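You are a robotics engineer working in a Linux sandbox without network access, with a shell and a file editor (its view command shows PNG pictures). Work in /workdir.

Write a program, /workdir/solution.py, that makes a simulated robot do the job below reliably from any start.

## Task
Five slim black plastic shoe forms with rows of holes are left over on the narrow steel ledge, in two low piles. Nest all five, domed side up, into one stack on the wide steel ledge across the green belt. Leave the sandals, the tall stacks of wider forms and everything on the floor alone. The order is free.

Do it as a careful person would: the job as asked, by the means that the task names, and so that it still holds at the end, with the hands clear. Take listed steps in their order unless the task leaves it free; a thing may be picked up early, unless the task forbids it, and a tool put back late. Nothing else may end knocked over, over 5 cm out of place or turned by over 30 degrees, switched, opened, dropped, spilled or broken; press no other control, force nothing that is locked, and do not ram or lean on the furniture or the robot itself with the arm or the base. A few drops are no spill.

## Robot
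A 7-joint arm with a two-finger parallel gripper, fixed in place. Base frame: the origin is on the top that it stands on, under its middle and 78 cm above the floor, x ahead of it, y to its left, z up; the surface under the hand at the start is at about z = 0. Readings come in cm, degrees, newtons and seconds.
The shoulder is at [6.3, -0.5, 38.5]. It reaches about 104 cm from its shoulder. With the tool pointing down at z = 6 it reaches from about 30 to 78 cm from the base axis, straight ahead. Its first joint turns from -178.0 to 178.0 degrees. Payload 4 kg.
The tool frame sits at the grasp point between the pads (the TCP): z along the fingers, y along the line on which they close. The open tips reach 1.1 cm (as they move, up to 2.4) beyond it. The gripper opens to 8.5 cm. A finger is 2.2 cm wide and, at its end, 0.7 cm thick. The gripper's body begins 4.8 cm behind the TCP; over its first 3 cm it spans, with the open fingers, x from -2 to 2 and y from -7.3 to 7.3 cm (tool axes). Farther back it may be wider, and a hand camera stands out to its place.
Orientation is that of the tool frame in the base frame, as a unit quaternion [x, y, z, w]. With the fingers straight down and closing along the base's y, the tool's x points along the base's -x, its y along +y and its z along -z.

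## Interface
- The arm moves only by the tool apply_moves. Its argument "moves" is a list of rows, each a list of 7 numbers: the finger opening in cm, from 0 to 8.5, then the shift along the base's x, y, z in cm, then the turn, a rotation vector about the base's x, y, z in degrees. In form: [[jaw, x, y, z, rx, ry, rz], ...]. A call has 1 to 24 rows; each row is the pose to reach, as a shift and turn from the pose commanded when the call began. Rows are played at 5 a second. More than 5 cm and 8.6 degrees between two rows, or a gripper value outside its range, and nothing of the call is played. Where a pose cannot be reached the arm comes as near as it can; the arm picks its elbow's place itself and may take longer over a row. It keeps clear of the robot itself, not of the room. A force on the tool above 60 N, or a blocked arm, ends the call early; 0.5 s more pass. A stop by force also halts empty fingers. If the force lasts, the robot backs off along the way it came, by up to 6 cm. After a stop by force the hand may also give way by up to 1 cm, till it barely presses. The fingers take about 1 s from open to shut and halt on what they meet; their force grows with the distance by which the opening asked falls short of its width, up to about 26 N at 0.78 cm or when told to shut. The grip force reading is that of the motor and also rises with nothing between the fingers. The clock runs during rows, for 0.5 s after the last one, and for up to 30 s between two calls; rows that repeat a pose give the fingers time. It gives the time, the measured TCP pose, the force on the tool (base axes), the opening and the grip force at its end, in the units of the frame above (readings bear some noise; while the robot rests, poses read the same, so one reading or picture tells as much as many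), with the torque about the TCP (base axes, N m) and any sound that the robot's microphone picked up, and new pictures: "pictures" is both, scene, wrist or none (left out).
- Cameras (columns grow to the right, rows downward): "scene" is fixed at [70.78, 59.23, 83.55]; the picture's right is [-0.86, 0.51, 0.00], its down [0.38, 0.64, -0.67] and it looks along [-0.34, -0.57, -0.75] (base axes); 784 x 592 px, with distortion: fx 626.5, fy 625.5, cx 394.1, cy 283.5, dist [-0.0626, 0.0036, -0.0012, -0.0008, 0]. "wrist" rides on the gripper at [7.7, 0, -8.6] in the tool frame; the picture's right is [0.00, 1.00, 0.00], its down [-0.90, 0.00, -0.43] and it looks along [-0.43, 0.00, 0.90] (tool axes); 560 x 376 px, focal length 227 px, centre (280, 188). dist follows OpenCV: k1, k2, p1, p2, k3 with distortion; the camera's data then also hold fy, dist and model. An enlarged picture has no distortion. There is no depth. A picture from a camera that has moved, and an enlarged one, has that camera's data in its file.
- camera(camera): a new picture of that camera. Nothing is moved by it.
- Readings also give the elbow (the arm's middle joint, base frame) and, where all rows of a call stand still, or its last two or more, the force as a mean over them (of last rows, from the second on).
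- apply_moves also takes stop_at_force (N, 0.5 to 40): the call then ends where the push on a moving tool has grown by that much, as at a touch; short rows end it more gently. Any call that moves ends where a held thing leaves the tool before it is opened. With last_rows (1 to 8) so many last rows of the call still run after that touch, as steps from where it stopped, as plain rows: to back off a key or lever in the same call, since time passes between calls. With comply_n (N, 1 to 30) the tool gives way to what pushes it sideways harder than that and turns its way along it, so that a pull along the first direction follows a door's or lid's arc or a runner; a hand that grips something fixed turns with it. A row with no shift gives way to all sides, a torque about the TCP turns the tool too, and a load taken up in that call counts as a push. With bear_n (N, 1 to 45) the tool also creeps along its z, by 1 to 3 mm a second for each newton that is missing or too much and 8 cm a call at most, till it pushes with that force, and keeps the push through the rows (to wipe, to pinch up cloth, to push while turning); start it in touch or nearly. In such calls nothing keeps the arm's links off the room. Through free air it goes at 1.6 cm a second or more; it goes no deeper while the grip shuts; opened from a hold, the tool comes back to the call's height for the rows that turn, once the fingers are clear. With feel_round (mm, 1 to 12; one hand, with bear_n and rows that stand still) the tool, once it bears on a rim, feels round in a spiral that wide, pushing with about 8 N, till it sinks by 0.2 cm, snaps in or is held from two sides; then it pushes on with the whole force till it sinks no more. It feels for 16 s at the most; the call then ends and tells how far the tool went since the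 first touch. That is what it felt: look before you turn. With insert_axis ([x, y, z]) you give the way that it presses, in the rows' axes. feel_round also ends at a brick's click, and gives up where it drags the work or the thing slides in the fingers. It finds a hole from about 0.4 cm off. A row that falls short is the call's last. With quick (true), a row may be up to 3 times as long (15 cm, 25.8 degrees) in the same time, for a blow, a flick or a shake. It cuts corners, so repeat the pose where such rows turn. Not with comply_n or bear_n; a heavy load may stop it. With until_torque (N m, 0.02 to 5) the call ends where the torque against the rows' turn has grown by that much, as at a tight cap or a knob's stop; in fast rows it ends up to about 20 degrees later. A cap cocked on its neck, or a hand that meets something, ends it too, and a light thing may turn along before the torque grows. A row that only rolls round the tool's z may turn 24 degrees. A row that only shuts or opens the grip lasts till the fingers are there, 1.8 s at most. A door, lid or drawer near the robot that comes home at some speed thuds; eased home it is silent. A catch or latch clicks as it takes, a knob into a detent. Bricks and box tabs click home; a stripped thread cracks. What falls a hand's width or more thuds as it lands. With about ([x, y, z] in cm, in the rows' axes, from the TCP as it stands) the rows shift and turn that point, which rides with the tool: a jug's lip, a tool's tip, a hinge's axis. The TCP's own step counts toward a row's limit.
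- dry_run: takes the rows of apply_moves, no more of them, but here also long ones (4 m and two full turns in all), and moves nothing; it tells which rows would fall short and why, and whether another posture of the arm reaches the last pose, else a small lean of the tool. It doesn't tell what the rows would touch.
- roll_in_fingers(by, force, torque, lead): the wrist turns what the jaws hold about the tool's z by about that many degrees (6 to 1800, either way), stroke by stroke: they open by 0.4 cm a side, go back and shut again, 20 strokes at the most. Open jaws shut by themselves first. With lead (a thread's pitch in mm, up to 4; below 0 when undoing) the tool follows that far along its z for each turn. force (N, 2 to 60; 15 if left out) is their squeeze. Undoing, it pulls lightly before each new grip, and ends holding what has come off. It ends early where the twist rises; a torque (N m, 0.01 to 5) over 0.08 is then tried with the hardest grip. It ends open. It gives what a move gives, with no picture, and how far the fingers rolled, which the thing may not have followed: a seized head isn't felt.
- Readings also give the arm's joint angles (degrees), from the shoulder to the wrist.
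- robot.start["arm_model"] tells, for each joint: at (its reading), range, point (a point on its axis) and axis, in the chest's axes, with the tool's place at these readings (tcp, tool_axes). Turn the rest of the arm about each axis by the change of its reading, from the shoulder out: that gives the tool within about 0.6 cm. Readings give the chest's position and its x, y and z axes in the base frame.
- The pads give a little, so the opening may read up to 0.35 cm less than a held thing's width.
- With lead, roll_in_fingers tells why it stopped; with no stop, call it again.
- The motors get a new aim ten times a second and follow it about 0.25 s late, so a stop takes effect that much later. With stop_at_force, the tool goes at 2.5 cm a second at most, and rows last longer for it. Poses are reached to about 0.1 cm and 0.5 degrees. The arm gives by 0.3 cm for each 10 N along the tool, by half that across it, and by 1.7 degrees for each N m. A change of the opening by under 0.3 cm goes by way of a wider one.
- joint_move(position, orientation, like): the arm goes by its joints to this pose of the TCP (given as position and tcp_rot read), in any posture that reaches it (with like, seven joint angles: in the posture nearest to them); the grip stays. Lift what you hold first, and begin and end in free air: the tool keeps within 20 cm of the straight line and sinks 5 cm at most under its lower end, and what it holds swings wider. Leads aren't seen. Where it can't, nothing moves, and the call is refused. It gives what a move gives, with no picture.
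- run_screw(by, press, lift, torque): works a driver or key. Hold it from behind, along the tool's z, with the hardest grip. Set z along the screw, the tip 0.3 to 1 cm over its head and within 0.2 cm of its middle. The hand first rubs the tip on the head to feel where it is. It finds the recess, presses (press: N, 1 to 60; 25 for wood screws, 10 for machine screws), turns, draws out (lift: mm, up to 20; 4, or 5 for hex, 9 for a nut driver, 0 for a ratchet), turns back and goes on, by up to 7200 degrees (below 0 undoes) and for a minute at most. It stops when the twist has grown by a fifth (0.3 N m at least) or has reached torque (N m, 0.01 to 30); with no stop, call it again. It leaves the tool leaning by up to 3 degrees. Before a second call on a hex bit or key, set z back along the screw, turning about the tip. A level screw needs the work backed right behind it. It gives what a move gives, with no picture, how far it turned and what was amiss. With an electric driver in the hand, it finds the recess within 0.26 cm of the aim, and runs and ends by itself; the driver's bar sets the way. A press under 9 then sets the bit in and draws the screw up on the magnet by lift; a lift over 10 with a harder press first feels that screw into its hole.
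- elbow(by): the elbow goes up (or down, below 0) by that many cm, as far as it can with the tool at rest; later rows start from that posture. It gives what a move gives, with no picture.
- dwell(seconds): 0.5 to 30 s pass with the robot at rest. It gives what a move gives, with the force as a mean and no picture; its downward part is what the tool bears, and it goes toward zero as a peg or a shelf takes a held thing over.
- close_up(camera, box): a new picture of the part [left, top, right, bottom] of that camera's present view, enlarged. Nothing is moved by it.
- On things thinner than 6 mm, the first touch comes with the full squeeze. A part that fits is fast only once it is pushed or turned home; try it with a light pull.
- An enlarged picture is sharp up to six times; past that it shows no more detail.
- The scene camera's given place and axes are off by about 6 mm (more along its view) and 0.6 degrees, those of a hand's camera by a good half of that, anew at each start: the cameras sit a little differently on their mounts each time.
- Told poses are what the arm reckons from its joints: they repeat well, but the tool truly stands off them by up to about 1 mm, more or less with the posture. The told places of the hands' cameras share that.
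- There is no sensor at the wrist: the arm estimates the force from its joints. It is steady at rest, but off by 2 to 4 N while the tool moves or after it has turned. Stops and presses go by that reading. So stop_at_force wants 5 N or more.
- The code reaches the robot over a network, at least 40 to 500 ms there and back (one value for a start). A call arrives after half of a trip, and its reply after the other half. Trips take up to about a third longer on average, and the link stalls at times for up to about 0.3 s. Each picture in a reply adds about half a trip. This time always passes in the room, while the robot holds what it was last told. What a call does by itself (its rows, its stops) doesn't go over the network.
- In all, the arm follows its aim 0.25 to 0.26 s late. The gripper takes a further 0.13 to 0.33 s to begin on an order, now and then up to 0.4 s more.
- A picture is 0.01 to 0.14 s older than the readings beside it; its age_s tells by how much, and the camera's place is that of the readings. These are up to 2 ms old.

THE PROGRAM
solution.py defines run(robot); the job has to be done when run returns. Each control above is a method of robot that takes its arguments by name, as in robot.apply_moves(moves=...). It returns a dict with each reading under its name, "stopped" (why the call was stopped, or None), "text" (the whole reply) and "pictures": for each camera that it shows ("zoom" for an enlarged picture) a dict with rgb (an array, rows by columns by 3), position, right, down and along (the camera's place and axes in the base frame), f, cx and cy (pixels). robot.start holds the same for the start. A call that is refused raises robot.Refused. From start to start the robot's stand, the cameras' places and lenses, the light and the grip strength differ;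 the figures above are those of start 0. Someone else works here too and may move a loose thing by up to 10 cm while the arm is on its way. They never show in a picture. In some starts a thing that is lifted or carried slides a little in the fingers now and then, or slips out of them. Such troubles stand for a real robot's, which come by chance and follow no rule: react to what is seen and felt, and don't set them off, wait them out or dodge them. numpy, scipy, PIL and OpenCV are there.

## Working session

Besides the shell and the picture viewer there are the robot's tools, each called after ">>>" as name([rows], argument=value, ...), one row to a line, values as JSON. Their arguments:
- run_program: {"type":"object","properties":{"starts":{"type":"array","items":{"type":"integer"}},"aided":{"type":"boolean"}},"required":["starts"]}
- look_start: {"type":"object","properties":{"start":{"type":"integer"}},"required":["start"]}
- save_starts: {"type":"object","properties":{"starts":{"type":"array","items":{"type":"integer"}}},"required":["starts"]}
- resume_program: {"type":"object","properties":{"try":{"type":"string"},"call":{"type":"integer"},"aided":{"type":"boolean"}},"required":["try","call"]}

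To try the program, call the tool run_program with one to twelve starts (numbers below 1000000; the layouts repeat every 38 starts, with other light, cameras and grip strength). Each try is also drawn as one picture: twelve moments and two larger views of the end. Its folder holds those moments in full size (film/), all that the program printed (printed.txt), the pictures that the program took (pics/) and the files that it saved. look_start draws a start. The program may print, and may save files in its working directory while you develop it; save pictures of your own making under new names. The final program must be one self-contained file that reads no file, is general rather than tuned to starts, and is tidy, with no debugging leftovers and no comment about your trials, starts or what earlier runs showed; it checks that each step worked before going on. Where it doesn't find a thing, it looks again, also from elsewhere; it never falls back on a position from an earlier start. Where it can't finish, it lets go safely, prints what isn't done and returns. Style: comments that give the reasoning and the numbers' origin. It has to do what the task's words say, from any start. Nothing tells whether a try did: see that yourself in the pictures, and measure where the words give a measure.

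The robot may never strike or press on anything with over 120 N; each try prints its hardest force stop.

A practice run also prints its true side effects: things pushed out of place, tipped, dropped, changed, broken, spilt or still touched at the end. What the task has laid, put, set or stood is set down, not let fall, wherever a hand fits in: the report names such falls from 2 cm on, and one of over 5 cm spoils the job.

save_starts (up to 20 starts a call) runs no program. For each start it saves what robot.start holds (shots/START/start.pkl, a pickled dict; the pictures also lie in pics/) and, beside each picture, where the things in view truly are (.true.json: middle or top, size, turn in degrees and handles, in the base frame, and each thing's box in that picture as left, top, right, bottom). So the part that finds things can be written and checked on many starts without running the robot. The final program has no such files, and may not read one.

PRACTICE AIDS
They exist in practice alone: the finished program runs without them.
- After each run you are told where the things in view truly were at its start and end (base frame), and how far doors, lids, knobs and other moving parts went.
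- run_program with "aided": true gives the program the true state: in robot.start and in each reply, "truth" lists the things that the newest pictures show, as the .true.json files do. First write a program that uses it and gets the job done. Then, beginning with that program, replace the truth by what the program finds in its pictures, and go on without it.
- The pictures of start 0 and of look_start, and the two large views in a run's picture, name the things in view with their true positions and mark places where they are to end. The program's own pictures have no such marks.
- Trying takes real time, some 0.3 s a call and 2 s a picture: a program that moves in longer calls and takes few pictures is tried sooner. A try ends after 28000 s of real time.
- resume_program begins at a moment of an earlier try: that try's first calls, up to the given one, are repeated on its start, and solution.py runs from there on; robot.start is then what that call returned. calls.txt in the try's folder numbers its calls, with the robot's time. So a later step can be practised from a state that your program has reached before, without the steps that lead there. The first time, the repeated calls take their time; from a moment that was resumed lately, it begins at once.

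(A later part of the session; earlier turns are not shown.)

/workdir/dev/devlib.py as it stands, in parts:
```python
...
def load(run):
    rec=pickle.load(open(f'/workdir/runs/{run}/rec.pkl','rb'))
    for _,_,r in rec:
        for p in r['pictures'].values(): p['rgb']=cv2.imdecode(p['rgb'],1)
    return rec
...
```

>>> run_program(starts=[100,101,102,103,104,105])

```text
start 100: the program ran to its end; ended at 405 s after 160 calls; force stops 0; side effects: none; picture: runs/028_start100/film.png
truly, at the start (base frame, cm): slim shoe form middle [74.1, -1.7, 3.6], turned 33.0 degrees; wide steel ledge top [5.3, 8.8, 0.0], turned 45.0 degrees; slim shoe form middle [74.1, -1.7, 2.9], turned 33.0 degrees; slim shoe form middle [74.0, -1.7, 2.3], turned 33.0 degrees; slim shoe form middle [60.1, -18.5, 3.0], turned 92.0 degrees; slim shoe form middle [60.0, -18.5, 2.3], turned 92.0 degrees; sandal strap middle [54.7, 14.1, 5.7], turned to -0.0 degrees (shut 0.0, open 125.0); sandal strap middle [42.0, -1.4, 5.7], turned to -0.0 degrees (shut 0.0, open 125.0); sandal middle [56.3, 12.9, 3.5], turned 43.0 degrees; sandal middle [43.5, -2.6, 3.5], turned 43.0 degrees; sandal strap middle [64.6, 22.4, 5.7], turned to -0.0 degrees (shut 0.0, open 125.0); sandal strap middle [35.3, -9.6, 5.7], turned to -0.0 degrees (shut 0.0, open 125.0); sandal middle [65.3, 20.5, 3.5], turned 28.0 degrees; sandal middle [36.0, -11.5, 3.5], turned 26.0 degrees; wide shoe form middle [47.1, -28.8, 14.0], turned 46.0 degrees; wide shoe form middle [47.1, -28.8, 13.4], turned 46.0 degrees
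truly, at the end (base frame, cm): slim shoe form middle [44.8, 46.7, 2.3], turned 139.0 degrees; wide steel ledge top [5.3, 8.8, 0.0], turned 45.0 degrees; slim shoe form middle [44.7, 46.6, 2.9], turned 139.0 degrees; slim shoe form middle [44.7, 46.6, 3.5], turned 139.0 degrees; slim shoe form middle [44.7, 46.6, 4.1], turned 139.0 degrees; slim shoe form middle [44.7, 46.6, 4.7], turned 139.0 degrees; sandal strap middle [64.6, 22.4, 5.7], turned to -0.0 degrees (shut 0.0, open 125.0); sandal strap middle [54.7, 14.1, 5.7], turned to -0.0 degrees (shut 0.0, open 125.0); sandal middle [65.3, 20.5, 3.5], turned 28.0 degrees; sandal middle [56.3, 12.9, 3.5], turned 43.0 degrees; sandal middle [86.1, 43.1, 3.5], turned 49.0 degrees
truly, parts that move: sandal strap turns from 0 (shut) to 125 (open) degrees: -0 at the start, -0 to -0 on the way, -0 at the end; sandal strap turns from 0 (shut) to 125 (open) degrees: -0 at the start, -0 to -0 on the way, -0 at the end; sandal strap turns from 0 (shut) to 125 (open) degrees: -0 at the start, -0 to -0 on the way, -0 at the end; sandal strap turns from 0 (shut) to 125 (open) degrees: -0 at the start, -0 to -0 on the way, -0 at the end; sandal strap turns from 0 (shut) to 125 (open) degrees: -0 at the start, -0 to -0 on the way, -0 at the end; sandal strap turns from 0 (shut) to 125 (open) degrees: -0 at the start, -0 to -0 on the way, -0 at the end; sandal strap turns from 0 (shut) to 125 (open) degrees: -0 at the start, -0 to -0 on the way, -0 at the end
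Done: all 5 forms are nested on the wide ledge.

start 101: the program ran to its end; ended at 431 s after 159 calls; force stops 0; side effects: none; picture: runs/028_start101/film.png
truly, at the start (base frame, cm): slim shoe form middle [42.6, 40.6, 3.6], turned -147.0 degrees; wide steel ledge top [111.4, 30.1, 0.0], turned -135.0 degrees; slim shoe form middle [42.6, 40.6, 2.9], turned -147.0 degrees; slim shoe form middle [42.6, 40.5, 2.3], turned -147.0 degrees; slim shoe form middle [56.6, 57.3, 3.0], turned -88.0 degrees; slim shoe form middle [56.6, 57.3, 2.3], turned -88.0 degrees; sandal strap middle [52.1, 16.5, 5.7], turned to -0.0 degrees (shut 0.0, open 125.0); sandal middle [51.3, 18.4, 3.5], turned -152.0 degrees; sandal strap middle [62.0, 24.8, 5.7], turned to -0.0 degrees (shut 0.0, open 125.0); sandal middle [60.4, 26.0, 3.5], turned -137.0 degrees; sandal strap middle [32.3, -5.2, 5.7], turned to -0.0 degrees (shut 0.0, open 125.0); sandal middle [30.6, -4.2, 3.5], turned -131.0 degrees; sandal strap middle [74.7, 40.3, 5.7], turned to -0.0 degrees (shut 0.0, open 125.0); sandal middle [73.2, 41.5, 3.5], turned -137.0 degrees; sandal strap middle [23.1, -13.7, 5.7], turned to -0.0 degrees (shut 0.0, open 125.0)
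truly, at the end (base frame, cm): slim shoe form middle [62.1, -23.8, 2.3], turned 66.0 degrees; wide steel ledge top [111.4, 30.1, 0.0], turned -135.0 degrees; slim shoe form middle [62.0, -23.7, 2.9], turned 66.0 degrees; slim shoe form middle [62.0, -23.7, 3.5], turned 66.0 degrees; slim shoe form middle [62.0, -23.7, 4.1], turned 66.0 degrees; slim shoe form middle [62.0, -23.7, 4.7], turned 66.0 degrees; emergency stop middle [44.8, -44.9, 10.0], slid to 0.0 (shut 0.0, open 0.8); direction switch middle [37.8, -41.8, 8.5], turned to 0.0 degrees (shut 0.0, open 90.0); sandal strap middle [32.3, -5.2, 5.7], turned to -0.0 degrees (shut 0.0, open 125.0); sandal middle [30.6, -4.2, 3.5], turned -131.0 degrees; speed dial middle [31.4, -48.1, 8.5], turned to 50.0 degrees (shut 0.0, open 100.0); sandal strap middle [23.1, -13.7, 5.7], turned to -0.0 degrees (shut 0.0, open 125.0); sandal strap middle [52.1, 16.5, 5.7], turned to -0.0 degrees (shut 0.0, open 125.0); sandal middle [22.0, -12.1, 3.5], turned -138.0 degrees
truly, parts that move: sandal strap turns from 0 (shut) to 125 (open) degrees: -0 at the start, -0 to -0 on the way, -0 at the end; sandal strap turns from 0 (shut) to 125 (open) degrees: -0 at the start, -0 to -0 on the way, -0 at the end; sandal strap turns from 0 (shut) to 125 (open) degrees: -0 at the start, -0 to -0 on the way, -0 at the end; sandal strap turns from 0 (shut) to 125 (open) degrees: -0 at the start, -0 to -0 on the way, -0 at the end; sandal strap turns from 0 (shut) to 125 (open) degrees: -0 at the start, -0 to -0 on the way, -0 at the end; emergency stop slides from 0 (shut) to 8 (open) mm: 0 at the start, 0 to 0 on the way, 0 at the end; direction switch turns from 0 (shut) to 90 (open) degrees: 0 at the start, 0 to 0 on the way,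 0 at the end; speed dial turns from 0 (shut) to 100 (open) degrees: 50 at the start, 50 to 50 on the way, 50 at the end
Done: all 5 forms are nested on the wide ledge.

start 102: the program ran to its end; ended at 388 s after 157 calls; force stops 0; side effects: none; picture: runs/028_start102/film.png
truly, at the start (base frame, cm): slim shoe form middle [77.6, 1.8, 3.6], turned 33.0 degrees; wide steel ledge top [8.8, 12.4, 0.0], turned 45.0 degrees; slim shoe form middle [77.6, 1.9, 2.9], turned 33.0 degrees; slim shoe form middle [77.6, 1.9, 2.3], turned 33.0 degrees; slim shoe form middle [63.6, -14.9, 3.0], turned 92.0 degrees; slim shoe form middle [63.6, -14.9, 2.3], turned 92.0 degrees; wide shoe form middle [50.6, -25.2, 14.0], turned 46.0 degrees; wide shoe form middle [50.7, -25.3, 13.4], turned 46.0 degrees; wide shoe form middle [50.7, -25.4, 12.8], turned 46.0 degrees; wide shoe form middle [50.8, -25.4, 12.2], turned 46.0 degrees; wide shoe form middle [50.8, -25.4, 11.6], turned 46.0 degrees; wide shoe form middle [50.9, -25.5, 11.0], turned 46.0 degrees; wide shoe form middle [44.3, -32.9, 13.4], turned 45.0 degrees; wide shoe form middle [51.0, -25.6, 10.5], turned 46.0 degrees; wide shoe form middle [44.4, -32.9, 12.8], turned 45.0 degrees; wide shoe form middle [51.1, -25.7, 9.9], turned 46.0 degrees
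truly, at the end (base frame, cm): slim shoe form middle [43.7, 46.8, 2.3], turned 139.0 degrees; wide steel ledge top [8.8, 12.4, 0.0], turned 45.0 degrees; slim shoe form middle [43.6, 46.7, 2.9], turned 139.0 degrees; slim shoe form middle [43.6, 46.7, 3.5], turned 139.0 degrees; slim shoe form middle [43.6, 46.7, 4.1], turned 139.0 degrees; slim shoe form middle [43.6, 46.7, 4.7], turned 139.0 degrees; sandal strap middle [68.2, 25.9, 5.7], turned to -0.0 degrees (shut 0.0, open 125.0); sandal strap middle [58.3, 17.7, 5.7], turned to -0.0 degrees (shut 0.0, open 125.0); sandal middle [68.9, 24.1, 3.5], turned 28.0 degrees; sandal middle [59.8, 16.5, 3.5], turned 43.0 degrees
truly, parts that move: sandal strap turns from 0 (shut) to 125 (open) degrees: -0 at the start, -0 to -0 on the way, -0 at the end; sandal strap turns from 0 (shut) to 125 (open) degrees: -0 at the start, -0 to -0 on the way, -0 at the end; sandal strap turns from 0 (shut) to 125 (open) degrees: -0 at the start, -0 to -0 on the way, -0 at the end; sandal strap turns from 0 (shut) to 125 (open) degrees: -0 at the start, -0 to -0 on the way, -0 at the end; sandal strap turns from 0 (shut) to 125 (open) degrees: -0 at the start, -0 to -0 on the way, -0 at the end; sandal strap turns from 0 (shut) to 125 (open) degrees: -0 at the start, -0 to -0 on the way, -0 at the end; sandal strap turns from 0 (shut) to 125 (open) degrees: -0 at the start, -0 to -0 on the way, -0 at the end
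Done: all 5 forms are nested on the wide ledge.

start 103: the program ran to its end; ended at 484 s after 171 calls; force stops 0; side effects: none; picture: runs/028_start103/film.png
truly, at the start (base frame, cm): slim shoe form middle [74.1, -1.7, 3.6], turned 33.0 degrees; slim shoe form middle [74.1, -1.7, 2.9], turned 33.0 degrees; slim shoe form middle [74.0, -1.7, 2.3], turned 33.0 degrees; slim shoe form middle [60.1, -18.5, 3.0], turned 92.0 degrees; slim shoe form middle [60.0, -18.5, 2.3], turned 92.0 degrees; wide shoe form middle [47.1, -28.8, 14.0], turned 46.0 degrees; wide shoe form middle [47.1, -28.8, 13.4], turned 46.0 degrees; wide shoe form middle [47.2, -28.9, 12.8], turned 46.0 degrees; wide shoe form middle [47.2, -28.9, 12.2], turned 46.0 degrees; wide shoe form middle [47.3, -29.0, 11.6], turned 46.0 degrees; wide shoe form middle [47.4, -29.1, 11.0], turned 46.0 degrees; wide shoe form middle [47.4, -29.1, 10.5], turned 46.0 degrees; wide shoe form middle [47.5, -29.2, 9.9], turned 46.0 degrees; wide shoe form middle [47.6, -29.3, 9.3], turned 46.0 degrees; wide shoe form middle [47.7, -29.3, 8.7], turned 46.0 degrees; wide shoe form middle [47.7, -29.4, 8.1], turned 46.0 degrees
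truly, at the end (base frame, cm): slim shoe form middle [44.8, 47.5, 2.3], turned 140.0 degrees; slim shoe form middle [44.6, 47.3, 2.9], turned 140.0 degrees; slim shoe form middle [44.6, 47.2, 3.5], turned 140.0 degrees; slim shoe form middle [44.6, 47.2, 4.1], turned 140.0 degrees; slim shoe form middle [44.4, 47.1, 4.6], turned 140.0 degrees; sandal strap middle [64.6, 22.4, 5.7], turned to -0.0 degrees (shut 0.0, open 125.0); sandal strap middle [54.7, 14.1, 5.7], turned to -0.0 degrees (shut 0.0, open 125.0); sandal middle [65.3, 20.5, 3.5], turned 28.0 degrees; sandal middle [56.3, 12.9, 3.5], turned 43.0 degrees
truly, parts that move: sandal strap turns from 0 (shut) to 125 (open) degrees: -0 at the start, -0 to -0 on the way, -0 at the end; sandal strap turns from 0 (shut) to 125 (open) degrees: -0 at the start, -0 to -0 on the way, -0 at the end; sandal strap turns from 0 (shut) to 125 (open) degrees: -0 at the start, -0 to -0 on the way, -0 at the end; sandal strap turns from 0 (shut) to 125 (open) degrees: -0 at the start, -0 to -0 on the way, -0 at the end; sandal strap turns from 0 (shut) to 125 (open) degrees: -0 at the start, -0 to -0 on the way, -0 at the end; sandal strap turns from 0 (shut) to 125 (open) degrees: -0 at the start, -0 to -0 on the way, -0 at the end; sandal strap turns from 0 (shut) to 125 (open) degrees: -0 at the start, -0 to -0 on the way, -0 at the end
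Done: all 5 forms are nested on the wide ledge.

start 104: the program ran to its end; ended at 459 s after 159 calls; force stops 0; side effects: none; picture: runs/028_start104/film.png
truly, at the start (base frame, cm): slim shoe form middle [42.6, 40.6, 3.6], turned -147.0 degrees; slim shoe form middle [42.6, 40.6, 2.9], turned -147.0 degrees; slim shoe form middle [42.6, 40.5, 2.3], turned -147.0 degrees; slim shoe form middle [56.6, 57.3, 3.0], turned -88.0 degrees; slim shoe form middle [56.6, 57.3, 2.3], turned -88.0 degrees
truly, at the end (base frame, cm): slim shoe form middle [63.3, -24.6, 2.3], turned 65.0 degrees; slim shoe form middle [63.0, -24.4, 2.9], turned 65.0 degrees; slim shoe form middle [63.0, -24.4, 3.5], turned 65.0 degrees; slim shoe form middle [63.0, -24.4, 4.1], turned 65.0 degrees; slim shoe form middle [63.0, -24.4, 4.7], turned 65.0 degrees; emergency stop middle [44.8, -44.9, 10.0], slid to 0.0 (shut 0.0, open 0.8); direction switch middle [37.8, -41.8, 8.5], turned to 0.0 degrees (shut 0.0, open 90.0); sandal strap middle [32.3, -5.2, 5.7], turned to -0.0 degrees (shut 0.0, open 125.0); speed dial middle [31.4, -48.1, 8.5], turned to 50.0 degrees (shut 0.0, open 100.0); sandal middle [30.6, -4.2, 3.5], turned -131.0 degrees; sandal strap middle [23.1, -13.7, 5.7], turned to -0.0 degrees (shut 0.0, open 125.0); sandal strap middle [52.1, 16.5, 5.7], turned to -0.0 degrees (shut 0.0, open 125.0)
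truly, parts that move: sandal strap turns from 0 (shut) to 125 (open) degrees: -0 at the start, -0 to -0 on the way, -0 at the end; sandal strap turns from 0 (shut) to 125 (open) degrees: -0 at the start, -0 to -0 on the way, -0 at the end; emergency stop slides from 0 (shut) to 8 (open) mm: 0 at the start, 0 to 0 on the way, 0 at the end; direction switch turns from 0 (shut) to 90 (open) degrees: 0 at the start, 0 to 0 on the way, 0 at the end; speed dial turns from 0 (shut) to 100 (open) degrees: 50 at the start, 50 to 50 on the way, 50 at the end; stop button slides from 0 (shut) to 5 (open) mm: -0 at the start, -0 to -0 on the way, -0 at the end; main switch turns from 0 (shut) to 90 (open) degrees: 90 at the start, 90 to 90 on the way, 90 at the end; sandal strap turns from 0 (shut) to 125 (open) degrees: -0 at the start, -0 to -0 on the way, -0 at the end
Done: all 5 forms are nested on the wide ledge.

start 105: the program ran to its end; ended at 427 s after 161 calls; force stops 0; side effects: none; picture: runs/028_start105/film.png
truly, at the start (base frame, cm): slim shoe form middle [77.6, 1.8, 3.6], turned 33.0 degrees; wide steel ledge top [8.8, 12.4, 0.0], turned 45.0 degrees; slim shoe form middle [77.6, 1.9, 2.9], turned 33.0 degrees; slim shoe form middle [77.6, 1.9, 2.3], turned 33.0 degrees; slim shoe form middle [63.6, -14.9, 3.0], turned 92.0 degrees; slim shoe form middle [63.6, -14.9, 2.3], turned 92.0 degrees; wide shoe form middle [50.6, -25.2, 14.0], turned 46.0 degrees; wide shoe form middle [50.7, -25.3, 13.4], turned 46.0 degrees; wide shoe form middle [50.7, -25.4, 12.8], turned 46.0 degrees; wide shoe form middle [50.8, -25.4, 12.2], turned 46.0 degrees; wide shoe form middle [50.8, -25.4, 11.6], turned 46.0 degrees; wide shoe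 form middle [50.9, -25.5, 11.0], turned 46.0 degrees; wide shoe form middle [51.0, -25.6, 10.5], turned 46.0 degrees; wide shoe form middle [44.3, -32.9, 13.4], turned 45.0 degrees; wide shoe form middle [51.1, -25.7, 9.9], turned 46.0 degrees; wide shoe form middle [44.4, -32.9, 12.8], turned 45.0 degrees
truly, at the end (base frame, cm): slim shoe form middle [43.8, 48.0, 2.3], turned 141.0 degrees; wide steel ledge top [8.8, 12.4, 0.0], turned 45.0 degrees; slim shoe form middle [43.7, 47.9, 2.9], turned 141.0 degrees; slim shoe form middle [43.7, 47.9, 3.5], turned 141.0 degrees; slim shoe form middle [43.7, 47.9, 4.1], turned 141.0 degrees; slim shoe form middle [43.8, 47.9, 4.7], turned 141.0 degrees; sandal strap middle [68.2, 25.9, 5.7], turned to -0.0 degrees (shut 0.0, open 125.0); sandal strap middle [58.3, 17.7, 5.7], turned to -0.0 degrees (shut 0.0, open 125.0); sandal middle [68.9, 24.1, 3.5], turned 28.0 degrees; sandal middle [59.8, 16.5, 3.5], turned 43.0 degrees
truly, parts that move: sandal strap turns from 0 (shut) to 125 (open) degrees: -0 at the start, -0 to -0 on the way, -0 at the end; sandal strap turns from 0 (shut) to 125 (open) degrees: -0 at the start, -0 to -0 on the way, -0 at the end; sandal strap turns from 0 (shut) to 125 (open) degrees: -0 at the start, -0 to -0 on the way, -0 at the end; sandal strap turns from 0 (shut) to 125 (open) degrees: -0 at the start, -0 to -0 on the way, -0 at the end; sandal strap turns from 0 (shut) to 125 (open) degrees: -0 at the start, -0 to -0 on the way, -0 at the end; sandal strap turns from 0 (shut) to 125 (open) degrees: -0 at the start, -0 to -0 on the way, -0 at the end; sandal strap turns from 0 (shut) to 125 (open) degrees: -0 at the start, -0 to -0 on the way, -0 at the end
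Done: all 5 forms are nested on the wide ledge.
```

View /workdir/runs/028_start101/film.png

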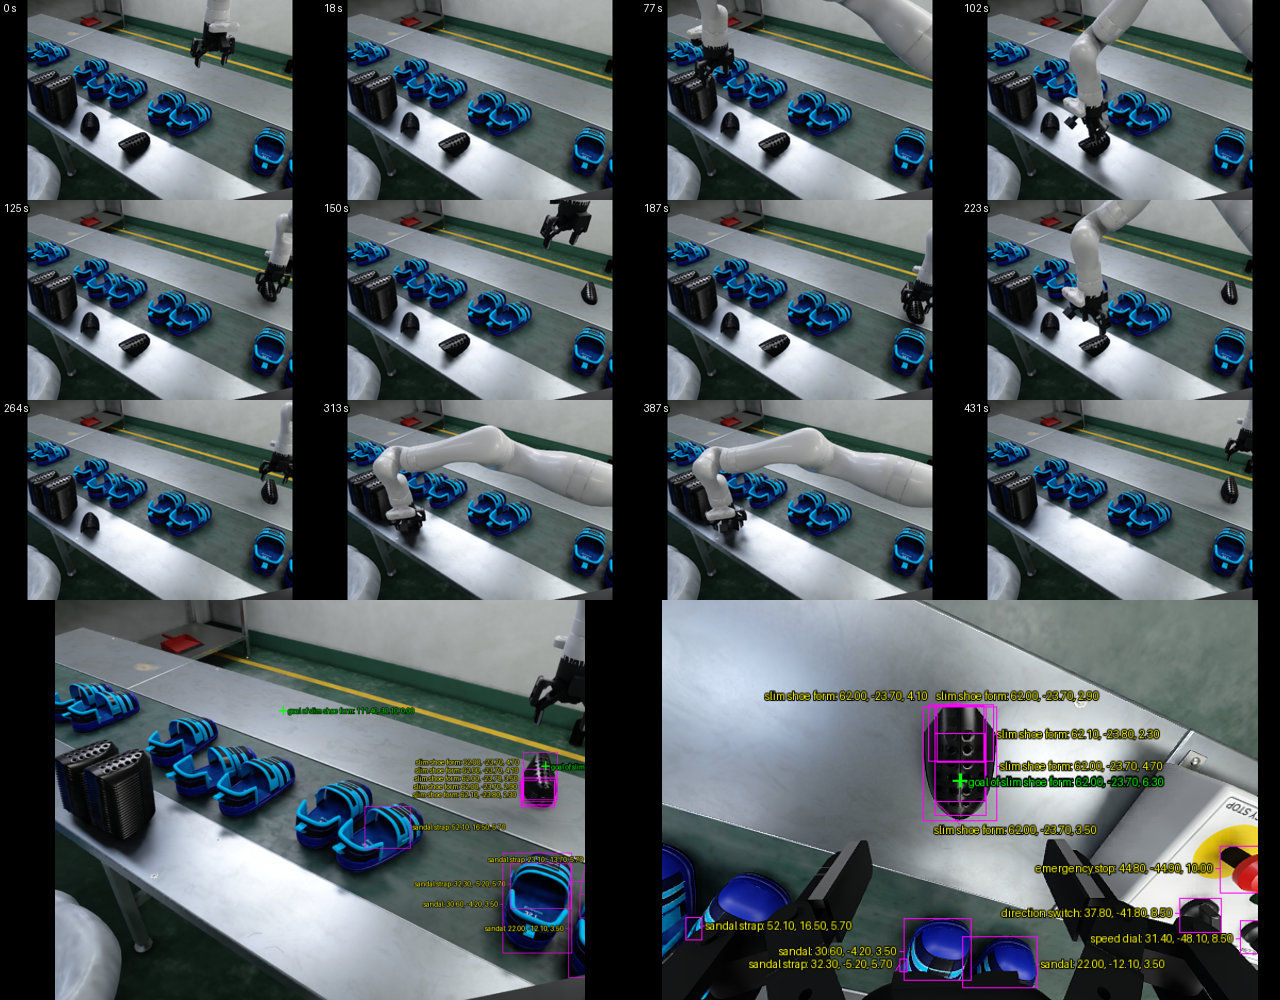

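View /workdir/runs/028_start103/film.png

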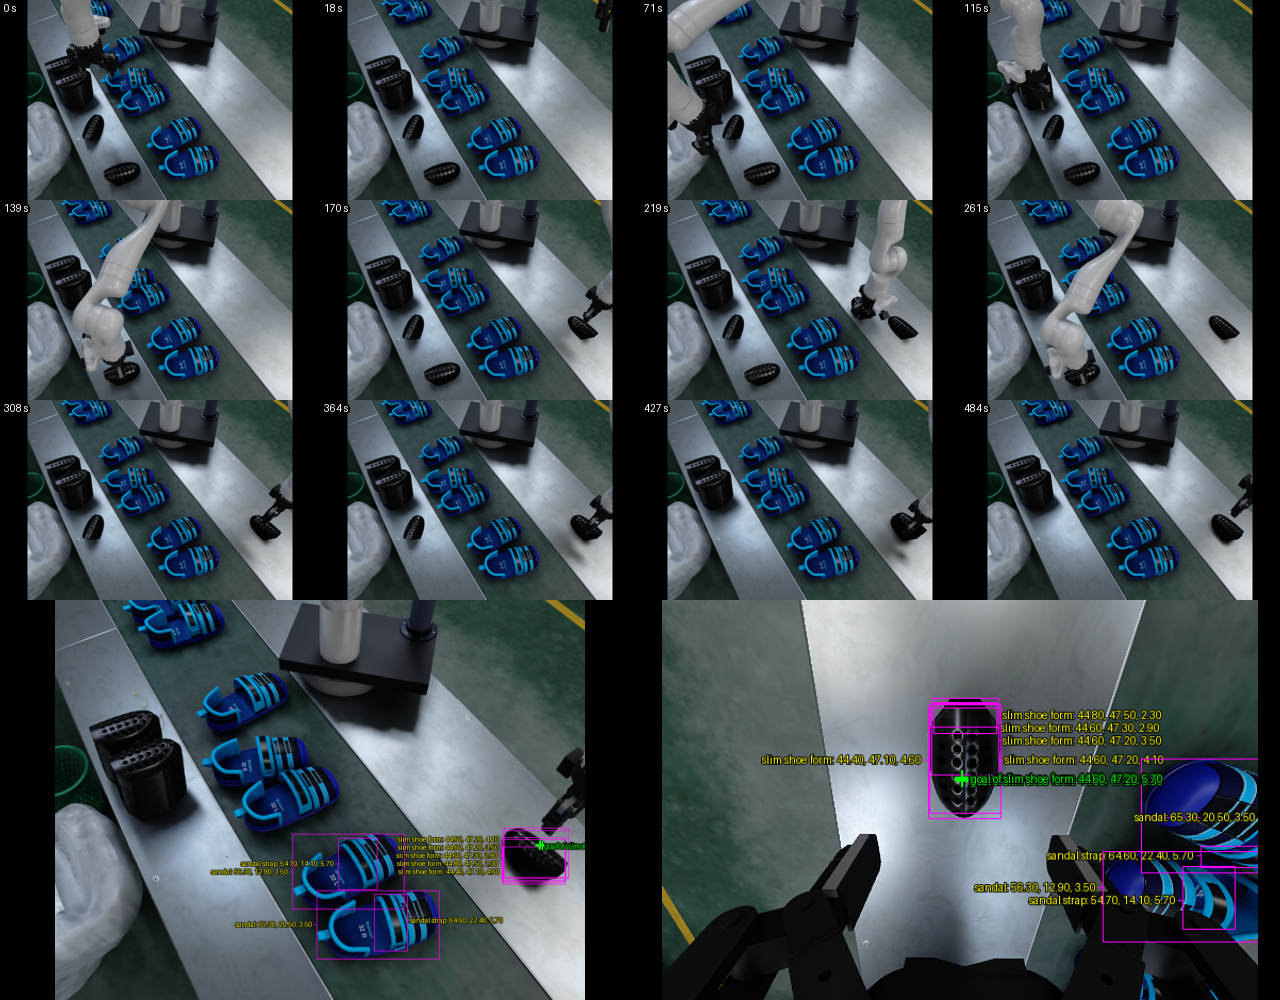

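```bash
cd /workdir; ls runs/028_start101; cat runs/028_start101/printed.txt; head -5 runs/028_start101/calls.txt; for s in 100 101 102 103 104 105; do echo $s $(grep -ci "left\|stop" runs/028_start$s/calls.txt); done
```

```text
calls.txt
film
film.png
pics
printed.txt
solution.py
Done: all 5 forms are nested on the wide ledge.
1 5.1 s apply_moves
2 8.3 s apply_moves
3 11.7 s apply_moves
4 15.0 s apply_moves
5 18.3 s apply_moves
100 0
101 0
102 0
103 0
104 0
105 0
```

```bash
cd /workdir; python3 - <<'EOF'
import json,glob
seen=set()
for f in glob.glob('shots/*/pics/*.true.json')+glob.glob('shots/*/*.true.json'):
    d=json.load(open(f)); 
    L=d if isinstance(d,list) else d.get('things',d)
    for t in L:
        if 'ledge' in t['name']:
            k=json.dumps({a:b for a,b in t.items() if a!='box'})
            if k not in seen: seen.add(k); print(k[:300])
EOF
```

```text
{"name": "wide steel ledge", "top": [111.4, 30.1, 0.0], "size": [180.0, 30.0], "yaw": -135.0}
{"name": "wide steel ledge", "top": [8.8, 12.4, 0.0], "size": [180.0, 30.0], "yaw": 45.0}
{"name": "wide steel ledge", "top": [5.3, 8.8, 0.0], "size": [180.0, 30.0], "yaw": 45.0}
```

>>> run_program(starts=[106,107,108,109,110,111,112,113])

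```text
start 106: the program ran to its end; ended at 632 s after 242 calls; force stops 0; side effects: none; picture: runs/029_start106/film.png
truly, at the start (base frame, cm): slim shoe form middle [74.1, -1.7, 3.6], turned 33.0 degrees; slim shoe form middle [74.1, -1.7, 2.9], turned 33.0 degrees; slim shoe form middle [74.0, -1.6, 2.3], turned 33.0 degrees; slim shoe form middle [60.1, -18.5, 3.0], turned 92.0 degrees; slim shoe form middle [60.0, -18.5, 2.3], turned 92.0 degrees; wide shoe form middle [47.1, -28.8, 14.0], turned 46.0 degrees; wide shoe form middle [47.1, -28.8, 13.4], turned 46.0 degrees; wide shoe form middle [47.2, -28.9, 12.8], turned 46.0 degrees; wide shoe form middle [47.2, -28.9, 12.2], turned 46.0 degrees; wide shoe form middle [47.3, -29.0, 11.6], turned 46.0 degrees; wide shoe form middle [47.4, -29.0, 11.0], turned 46.0 degrees; wide shoe form middle [47.4, -29.1, 10.5], turned 46.0 degrees; wide shoe form middle [47.5, -29.2, 9.9], turned 46.0 degrees; wide shoe form middle [47.6, -29.3, 9.3], turned 46.0 degrees; wide shoe form middle [47.7, -29.3, 8.7], turned 46.0 degrees; wide shoe form middle [47.7, -29.4, 8.1], turned 46.0 degrees
truly, at the end (base frame, cm): slim shoe form middle [44.1, 47.5, 2.3], turned 140.0 degrees; slim shoe form middle [43.9, 47.3, 2.9], turned 140.0 degrees; slim shoe form middle [43.9, 47.3, 3.5], turned 140.0 degrees; slim shoe form middle [43.9, 47.2, 4.1], turned 140.0 degrees; slim shoe form middle [43.9, 47.2, 4.7], turned 140.0 degrees; sandal strap middle [64.6, 22.4, 5.7], turned to -0.0 degrees (shut 0.0, open 125.0); sandal strap middle [54.7, 14.1, 5.7], turned to -0.0 degrees (shut 0.0, open 125.0); sandal middle [65.3, 20.5, 3.5], turned 28.0 degrees; sandal middle [56.3, 12.9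, 3.5], turned 43.0 degrees
truly, parts that move: sandal strap turns from 0 (shut) to 125 (open) degrees: -0 at the start, -0 to -0 on the way, -0 at the end; sandal strap turns from 0 (shut) to 125 (open) degrees: -0 at the start, -0 to -0 on the way, -0 at the end; sandal strap turns from 0 (shut) to 125 (open) degrees: -0 at the start, -0 to -0 on the way, -0 at the end; sandal strap turns from 0 (shut) to 125 (open) degrees: -0 at the start, -0 to -0 on the way, -0 at the end; sandal strap turns from 0 (shut) to 125 (open) degrees: -0 at the start, -0 to -0 on the way, -0 at the end; sandal strap turns from 0 (shut) to 125 (open) degrees: -0 at the start, -0 to -0 on the way, -0 at the end; sandal strap turns from 0 (shut) to 125 (open) degrees: -0 at the start, -0 to -0 on the way, -0 at the end
Done: all 5 forms are nested on the wide ledge.

start 107: the program ran to its end; ended at 396 s after 158 calls; force stops 0; side effects: none; picture: runs/029_start107/film.png
truly, at the start (base frame, cm): slim shoe form middle [42.6, 40.6, 3.6], turned -147.0 degrees; slim shoe form middle [42.6, 40.6, 2.9], turned -147.0 degrees; slim shoe form middle [42.6, 40.5, 2.3], turned -147.0 degrees; slim shoe form middle [56.6, 57.4, 3.0], turned -88.0 degrees; slim shoe form middle [56.6, 57.4, 2.3], turned -88.0 degrees; sandal strap middle [52.1, 16.5, 5.7], turned to -0.0 degrees (shut 0.0, open 125.0); sandal strap middle [61.9, 24.8, 5.7], turned to -0.0 degrees (shut 0.0, open 125.0); sandal middle [51.3, 18.4, 3.5], turned -152.0 degrees; sandal middle [60.4, 26.0, 3.5], turned -137.0 degrees; sandal strap middle [74.7, 40.3, 5.7], turned to -0.0 degrees (shut 0.0, open 125.0); sandal middle [73.1, 41.5, 3.5], turned -137.0 degrees; wide shoe form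 middle [69.6, 67.7, 14.0], turned -133.0 degrees; wide shoe form middle [69.5, 67.7, 13.4], turned -133.0 degrees; wide shoe form middle [69.5, 67.8, 12.8], turned -133.0 degrees; wide shoe form middle [69.4, 67.8, 12.2], turned -133.0 degrees; wide shoe form middle [69.4, 67.9, 11.6], turned -133.0 degrees
truly, at the end (base frame, cm): slim shoe form middle [66.5, -10.1, 2.3], turned 78.0 degrees; slim shoe form middle [66.3, -10.1, 2.9], turned 78.0 degrees; slim shoe form middle [66.3, -10.1, 3.5], turned 78.0 degrees; slim shoe form middle [66.4, -10.1, 4.1], turned 78.0 degrees; slim shoe form middle [66.4, -10.1, 4.7], turned 78.0 degrees; sandal strap middle [52.1, 16.5, 5.7], turned to -0.0 degrees (shut 0.0, open 125.0); sandal middle [51.3, 18.4, 3.5], turned -152.0 degrees; sandal strap middle [32.3, -5.2, 5.7], turned to -0.0 degrees (shut 0.0, open 125.0); sandal strap middle [61.9, 24.8, 5.7], turned to -0.0 degrees (shut 0.0, open 125.0); sandal middle [30.6, -4.2, 3.5], turned -131.0 degrees; sandal middle [60.4, 26.0, 3.5], turned -137.0 degrees; direction switch middle [37.8, -41.8, 8.5], turned to 0.0 degrees (shut 0.0, open 90.0)
truly, parts that move: sandal strap turns from 0 (shut) to 125 (open) degrees: -0 at the start, -0 to -0 on the way, -0 at the end; sandal strap turns from 0 (shut) to 125 (open) degrees: -0 at the start, -0 to -0 on the way, -0 at the end; sandal strap turns from 0 (shut) to 125 (open) degrees: -0 at the start, -0 to -0 on the way, -0 at the end; emergency stop slides from 0 (shut) to 8 (open) mm: 0 at the start, 0 to 0 on the way, 0 at the end; direction switch turns from 0 (shut) to 90 (open) degrees: 0 at the start, 0 to 0 on the way, 0 at the end; speed dial turns from 0 (shut) to 100 (open) degrees: 50 at the start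, 50 to 50 on the way, 50 at the end; stop button slides from 0 (shut) to 5 (open) mm: -0 at the start, -0 to -0 on the way, -0 at the end; main switch turns from 0 (shut) to 90 (open) degrees: 90 at the start, 90 to 90 on the way, 90 at the end
Done: all 5 forms are nested on the wide ledge.

start 108: the program ran to its end; ended at 385 s after 156 calls; force stops 0; side effects: none; picture: runs/029_start108/film.png
truly, at the start (base frame, cm): slim shoe form middle [77.6, 1.8, 3.6], turned 33.0 degrees; wide steel ledge top [8.8, 12.4, 0.0], turned 45.0 degrees; slim shoe form middle [77.6, 1.9, 2.9], turned 33.0 degrees; slim shoe form middle [77.6, 1.9, 2.3], turned 33.0 degrees; slim shoe form middle [63.6, -14.9, 3.0], turned 92.0 degrees; slim shoe form middle [63.6, -14.9, 2.3], turned 92.0 degrees; sandal strap middle [45.5, 2.1, 5.7], turned to -0.0 degrees (shut 0.0, open 125.0); sandal strap middle [58.3, 17.7, 5.7], turned to -0.0 degrees (shut 0.0, open 125.0); sandal middle [47.1, 0.9, 3.5], turned 43.0 degrees; sandal strap middle [38.9, -6.1, 5.7], turned to -0.0 degrees (shut 0.0, open 125.0); sandal middle [59.8, 16.4, 3.5], turned 43.0 degrees; wide shoe form middle [50.6, -25.2, 14.0], turned 46.0 degrees; wide shoe form middle [50.7, -25.3, 13.4], turned 46.0 degrees; sandal middle [39.5, -7.9, 3.5], turned 26.0 degrees; wide shoe form middle [50.7, -25.4, 12.8], turned 46.0 degrees; wide shoe form middle [50.8, -25.4, 12.2], turned 46.0 degrees
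truly, at the end (base frame, cm): slim shoe form middle [44.0, 47.3, 2.3], turned 142.0 degrees; wide steel ledge top [8.8, 12.4, 0.0], turned 45.0 degrees; slim shoe form middle [44.0, 47.2, 2.9], turned 142.0 degrees; slim shoe form middle [44.0, 47.2, 3.5], turned 142.0 degrees; slim shoe form middle [44.0, 47.3, 4.1], turned 142.0 degrees; slim shoe form middle [44.0, 47.3, 4.7], turned 142.0 degrees; sandal strap middle [68.2, 25.9, 5.7], turned to -0.0 degrees (shut 0.0, open 125.0); sandal strap middle [58.3, 17.7, 5.7], turned to -0.0 degrees (shut 0.0, open 125.0); sandal middle [68.9, 24.1, 3.5], turned 28.0 degrees; sandal middle [59.8, 16.4, 3.5], turned 43.0 degrees
truly, parts that move: sandal strap turns from 0 (shut) to 125 (open) degrees: -0 at the start, -0 to -0 on the way, -0 at the end; sandal strap turns from 0 (shut) to 125 (open) degrees: -0 at the start, -0 to -0 on the way, -0 at the end; sandal strap turns from 0 (shut) to 125 (open) degrees: -0 at the start, -0 to -0 on the way, -0 at the end; sandal strap turns from 0 (shut) to 125 (open) degrees: -0 at the start, -0 to -0 on the way, -0 at the end; sandal strap turns from 0 (shut) to 125 (open) degrees: -0 at the start, -0 to -0 on the way, -0 at the end; sandal strap turns from 0 (shut) to 125 (open) degrees: -0 at the start, -0 to -0 on the way, -0 at the end; sandal strap turns from 0 (shut) to 125 (open) degrees: -0 at the start, -0 to -0 on the way, -0 at the end
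Done: all 5 forms are nested on the wide ledge.

start 109: the program ran to its end; ended at 780 s after 300 calls; force stops 0; side effects: none; picture: runs/029_start109/film.png
truly, at the start (base frame, cm): slim shoe form middle [42.6, 40.6, 3.6], turned -147.0 degrees; slim shoe form middle [42.6, 40.6, 2.9], turned -147.0 degrees; slim shoe form middle [42.6, 40.5, 2.3], turned -147.0 degrees; slim shoe form middle [56.6, 57.4, 3.0], turned -88.0 degrees; slim shoe form middle [56.6, 57.4, 2.3], turned -88.0 degrees
truly, at the end (base frame, cm): slim shoe form middle [63.2, -23.7, 2.3], turned 69.0 degrees; slim shoe form middle [62.8, -23.6, 2.9], turned 69.0 degrees; slim shoe form middle [62.7, -23.6, 3.5], turned 69.0 degrees; slim shoe form middle [62.7, -23.5, 4.0], turned 69.0 degrees; slim shoe form middle [62.6, -23.5, 4.6], turned 69.0 degrees; emergency stop middle [44.8, -44.9, 10.0], slid to 0.0 (shut 0.0, open 0.8); direction switch middle [37.8, -41.8, 8.5], turned to 0.0 degrees (shut 0.0, open 90.0); sandal strap middle [32.3, -5.2, 5.7], turned to -0.0 degrees (shut 0.0, open 125.0); sandal middle [30.6, -4.2, 3.5], turned -131.0 degrees; speed dial middle [31.4, -48.1, 8.5], turned to 50.0 degrees (shut 0.0, open 100.0); sandal strap middle [23.2, -13.7, 5.7], turned to -0.0 degrees (shut 0.0, open 125.0); sandal strap middle [52.1, 16.5, 5.7], turned to -0.0 degrees (shut 0.0, open 125.0)
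truly, parts that move: sandal strap turns from 0 (shut) to 125 (open) degrees: -0 at the start, -0 to -0 on the way, -0 at the end; sandal strap turns from 0 (shut) to 125 (open) degrees: -0 at the start, -0 to -0 on the way, -0 at the end; emergency stop slides from 0 (shut) to 8 (open) mm: 0 at the start, 0 to 0 on the way, 0 at the end; direction switch turns from 0 (shut) to 90 (open) degrees: 0 at the start, 0 to 0 on the way, 0 at the end; speed dial turns from 0 (shut) to 100 (open) degrees: 50 at the start, 50 to 50 on the way, 50 at the end; stop button slides from 0 (shut) to 5 (open) mm: -0 at the start, -0 to -0 on the way, -0 at the end; main switch turns from 0 (shut) to 90 (open) degrees: 90 at the start, 90 to 90 on the way, 90 at the end; sandal strap turns from 0 (shut) to 125 (open) degrees: -0 at the start, -0 to -0 on the way, -0 at the end
Done: all 5 forms are nested on the wide ledge.

start 110: the program ran to its end; ended at 433 s after 156 calls; force stops 0; side effects: none; picture: runs/029_start110/film.png
truly, at the start (base frame, cm): slim shoe form middle [77.6, 1.8, 3.6], turned 33.0 degrees; wide steel ledge top [8.8, 12.4, 0.0], turned 45.0 degrees; slim shoe form middle [77.6, 1.9, 2.9], turned 33.0 degrees; slim shoe form middle [77.6, 1.9, 2.3], turned 33.0 degrees; slim shoe form middle [63.6, -14.9, 3.0], turned 92.0 degrees; slim shoe form middle [63.6, -14.9, 2.3], turned 92.0 degrees; sandal strap middle [45.5, 2.1, 5.7], turned to -0.0 degrees (shut 0.0, open 125.0); sandal strap middle [38.9, -6.1, 5.7], turned to -0.0 degrees (shut 0.0, open 125.0); sandal strap middle [58.3, 17.7, 5.7], turned to -0.0 degrees (shut 0.0, open 125.0); sandal middle [47.1, 0.9, 3.5], turned 43.0 degrees; wide shoe form middle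 [50.6, -25.2, 14.0], turned 46.0 degrees; wide shoe form middle [50.7, -25.3, 13.4], turned 46.0 degrees; wide shoe form middle [50.7, -25.4, 12.8], turned 46.0 degrees; wide shoe form middle [50.8, -25.4, 12.2], turned 46.0 degrees; wide shoe form middle [50.8, -25.5, 11.6], turned 46.0 degrees; wide shoe form middle [50.9, -25.5, 11.0], turned 46.0 degrees
truly, at the end (base frame, cm): slim shoe form middle [44.5, 46.6, 2.3], turned 139.0 degrees; wide steel ledge top [8.8, 12.4, 0.0], turned 45.0 degrees; slim shoe form middle [44.4, 46.5, 2.9], turned 139.0 degrees; slim shoe form middle [44.4, 46.5, 3.5], turned 139.0 degrees; slim shoe form middle [44.4, 46.5, 4.1], turned 139.0 degrees; slim shoe form middle [44.5, 46.5, 4.7], turned 139.0 degrees; sandal strap middle [68.2, 25.9, 5.7], turned to -0.0 degrees (shut 0.0, open 125.0); sandal strap middle [58.3, 17.7, 5.7], turned to -0.0 degrees (shut 0.0, open 125.0); sandal middle [68.9, 24.1, 3.5], turned 28.0 degrees; sandal middle [59.8, 16.4, 3.5], turned 43.0 degrees
truly, parts that move: sandal strap turns from 0 (shut) to 125 (open) degrees: -0 at the start, -0 to -0 on the way, -0 at the end; sandal strap turns from 0 (shut) to 125 (open) degrees: -0 at the start, -0 to -0 on the way, -0 at the end; sandal strap turns from 0 (shut) to 125 (open) degrees: -0 at the start, -0 to -0 on the way, -0 at the end; sandal strap turns from 0 (shut) to 125 (open) degrees: -0 at the start, -0 to -0 on the way, -0 at the end; sandal strap turns from 0 (shut) to 125 (open) degrees: -0 at the start, -0 to -0 on the way, -0 at the end; sandal strap turns from 0 (shut) to 125 (open) degrees: -0 at the start, -0 to -0 on the way, -0 at the end; sandal strap turns from 0 (shut) to 125 (open) degrees: -0 at the start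, -0 to -0 on the way, -0 at the end
Done: all 5 forms are nested on the wide ledge.

start 111: the program ran to its end; ended at 443 s after 179 calls; force stops 0; side effects: none; picture: runs/029_start111/film.png
truly, at the start (base frame, cm): slim shoe form middle [42.6, 40.6, 3.6], turned -147.0 degrees; slim shoe form middle [42.6, 40.6, 2.9], turned -147.0 degrees; slim shoe form middle [42.6, 40.5, 2.3], turned -147.0 degrees; slim shoe form middle [56.6, 57.4, 3.0], turned -88.0 degrees; slim shoe form middle [56.6, 57.4, 2.3], turned -88.0 degrees; sandal strap middle [52.1, 16.5, 5.7], turned to -0.0 degrees (shut 0.0, open 125.0); sandal strap middle [61.9, 24.8, 5.7], turned to -0.0 degrees (shut 0.0, open 125.0); sandal middle [51.3, 18.4, 3.5], turned -152.0 degrees; sandal middle [60.4, 26.0, 3.5], turned -137.0 degrees
truly, at the end (base frame, cm): slim shoe form middle [66.4, -10.6, 2.3], turned 78.0 degrees; slim shoe form middle [66.4, -10.5, 2.9], turned 78.0 degrees; slim shoe form middle [66.4, -10.5, 3.5], turned 78.0 degrees; slim shoe form middle [66.4, -10.6, 4.1], turned 78.0 degrees; slim shoe form middle [66.5, -10.6, 4.7], turned 78.0 degrees; sandal strap middle [52.1, 16.5, 5.7], turned to -0.0 degrees (shut 0.0, open 125.0); sandal middle [51.3, 18.4, 3.5], turned -152.0 degrees; sandal strap middle [32.3, -5.2, 5.7], turned to -0.0 degrees (shut 0.0, open 125.0); sandal strap middle [61.9, 24.8, 5.7], turned to -0.0 degrees (shut 0.0, open 125.0); sandal middle [30.6, -4.2, 3.5], turned -131.0 degrees; sandal middle [60.4, 26.0, 3.5], turned -137.0 degrees; direction switch middle [37.8, -41.8, 8.5], turned to 0.0 degrees (shut 0.0, open 90.0)
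truly, parts that move: sandal strap turns from 0 (shut) to 125 (open) degrees: -0 at the start, -0 to -0 on the way, -0 at the end; sandal strap turns from 0 (shut) to 125 (open) degrees: -0 at the start, -0 to -0 on the way, -0 at the end; sandal strap turns from 0 (shut) to 125 (open) degrees: -0 at the start, -0 to -0 on the way, -0 at the end; emergency stop slides from 0 (shut) to 8 (open) mm: 0 at the start, 0 to 0 on the way, 0 at the end; direction switch turns from 0 (shut) to 90 (open) degrees: 0 at the start, 0 to 0 on the way, 0 at the end; speed dial turns from 0 (shut) to 100 (open) degrees: 50 at the start, 50 to 50 on the way, 50 at the end; stop button slides from 0 (shut) to 5 (open) mm: -0 at the start, -0 to -0 on the way, -0 at the end; main switch turns from 0 (shut) to 90 (open) degrees: 90 at the start, 90 to 90 on the way, 90 at the end
Done: all 5 forms are nested on the wide ledge.

start 112: the program ran to its end; ended at 440 s after 171 calls; force stops 0; side effects: none; picture: runs/029_start112/film.png
truly, at the start (base frame, cm): slim shoe form middle [77.6, 1.8, 3.6], turned 33.0 degrees; wide steel ledge top [8.8, 12.4, 0.0], turned 45.0 degrees; slim shoe form middle [77.6, 1.9, 2.9], turned 33.0 degrees; slim shoe form middle [77.6, 1.9, 2.3], turned 33.0 degrees; slim shoe form middle [63.6, -14.9, 3.0], turned 92.0 degrees; slim shoe form middle [63.6, -14.9, 2.3], turned 92.0 degrees; wide shoe form middle [44.3, -32.9, 13.4], turned 45.0 degrees; wide shoe form middle [44.4, -33.0, 12.8], turned 45.0 degrees; wide shoe form middle [44.4, -33.0, 12.2], turned 45.0 degrees; wide shoe form middle [44.5, -33.1, 11.6], turned 45.0 degrees; wide shoe form middle [44.5, -33.1, 11.1], turned 45.0 degrees; wide shoe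 form middle [44.6, -33.2, 10.5], turned 45.0 degrees; wide shoe form middle [44.7, -33.3, 9.9], turned 45.0 degrees; wide shoe form middle [44.7, -33.3, 9.3], turned 45.0 degrees; wide shoe form middle [50.6, -25.2, 14.0], turned 46.0 degrees; wide shoe form middle [44.8, -33.4, 8.7], turned 45.0 degrees
truly, at the end (base frame, cm): slim shoe form middle [45.0, 47.5, 2.3], turned 142.0 degrees; slim shoe form middle [44.9, 47.4, 2.9], turned 142.0 degrees; slim shoe form middle [44.9, 47.4, 3.5], turned 142.0 degrees; slim shoe form middle [44.9, 47.5, 4.1], turned 142.0 degrees; slim shoe form middle [44.9, 47.4, 4.7], turned 142.0 degrees; sandal strap middle [68.2, 25.9, 5.7], turned to -0.0 degrees (shut 0.0, open 125.0); sandal strap middle [58.3, 17.7, 5.7], turned to -0.0 degrees (shut 0.0, open 125.0); sandal middle [68.9, 24.1, 3.5], turned 28.0 degrees; sandal middle [59.8, 16.4, 3.5], turned 43.0 degrees
truly, parts that move: sandal strap turns from 0 (shut) to 125 (open) degrees: -0 at the start, -0 to -0 on the way, -0 at the end; sandal strap turns from 0 (shut) to 125 (open) degrees: -0 at the start, -0 to -0 on the way, -0 at the end; sandal strap turns from 0 (shut) to 125 (open) degrees: -0 at the start, -0 to -0 on the way, -0 at the end; sandal strap turns from 0 (shut) to 125 (open) degrees: -0 at the start, -0 to -0 on the way, -0 at the end; sandal strap turns from 0 (shut) to 125 (open) degrees: -0 at the start, -0 to -0 on the way, -0 at the end; sandal strap turns from 0 (shut) to 125 (open) degrees: -0 at the start, -0 to -0 on the way, -0 at the end; sandal strap turns from 0 (shut) to 125 (open) degrees: -0 at the start, -0 to -0 on the way, -0 at the end
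Done: all 5 forms are nested on the wide ledge.

start 113: the program ran to its end; ended at 655 s after 266 calls; force stops 0; side effects: none; picture: runs/029_start113/film.png
truly, at the start (base frame, cm): slim shoe form middle [77.6, 1.8, 3.6], turned 33.0 degrees; wide steel ledge top [8.8, 12.4, 0.0], turned 45.0 degrees; slim shoe form middle [77.6, 1.9, 2.9], turned 33.0 degrees; slim shoe form middle [77.6, 1.9, 2.3], turned 33.0 degrees; slim shoe form middle [63.6, -14.9, 3.0], turned 92.0 degrees; slim shoe form middle [63.6, -14.9, 2.3], turned 92.0 degrees; sandal strap middle [58.3, 17.7, 5.7], turned to -0.0 degrees (shut 0.0, open 125.0); sandal strap middle [68.2, 25.9, 5.7], turned to -0.0 degrees (shut 0.0, open 125.0); sandal middle [59.8, 16.4, 3.5], turned 43.0 degrees; sandal strap middle [45.5, 2.1, 5.7], turned to -0.0 degrees (shut 0.0, open 125.0); sandal middle [68.9, 24.1, 3.5], turned 28.0 degrees; sandal middle [47.1, 0.9, 3.5], turned 43.0 degrees
truly, at the end (base frame, cm): slim shoe form middle [45.2, 47.2, 2.3], turned 143.0 degrees; wide steel ledge top [8.8, 12.4, 0.0], turned 45.0 degrees; slim shoe form middle [45.0, 47.0, 2.9], turned 143.0 degrees; slim shoe form middle [45.0, 47.1, 3.5], turned 143.0 degrees; slim shoe form middle [45.1, 47.1, 4.1], turned 143.0 degrees; slim shoe form middle [45.1, 47.1, 4.7], turned 143.0 degrees; sandal strap middle [68.2, 25.9, 5.7], turned to -0.0 degrees (shut 0.0, open 125.0); sandal strap middle [58.3, 17.7, 5.7], turned to -0.0 degrees (shut 0.0, open 125.0); sandal middle [68.9, 24.1, 3.5], turned 28.0 degrees; sandal middle [59.8, 16.4, 3.5], turned 43.0 degrees; sandal strap middle [87.9, 47.7, 5.7], turned to -0.0 degrees (shut 0.0, open 125.0)
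truly, parts that move: sandal strap turns from 0 (shut) to 125 (open) degrees: -0 at the start, -0 to -0 on the way, -0 at the end; sandal strap turns from 0 (shut) to 125 (open) degrees: -0 at the start, -0 to -0 on the way, -0 at the end; sandal strap turns from 0 (shut) to 125 (open) degrees: -0 at the start, -0 to -0 on the way, -0 at the end; sandal strap turns from 0 (shut) to 125 (open) degrees: -0 at the start, -0 to -0 on the way, -0 at the end; sandal strap turns from 0 (shut) to 125 (open) degrees: -0 at the start, -0 to -0 on the way, -0 at the end; sandal strap turns from 0 (shut) to 125 (open) degrees: -0 at the start, -0 to -0 on the way, -0 at the end; sandal strap turns from 0 (shut) to 125 (open) degrees: -0 at the start, -0 to -0 on the way, -0 at the end; direction switch turns from 0 (shut) to 90 (open) degrees: 0 at the start, 0 to 0 on the way, 0 at the end
Done: all 5 forms are nested on the wide ledge.
```

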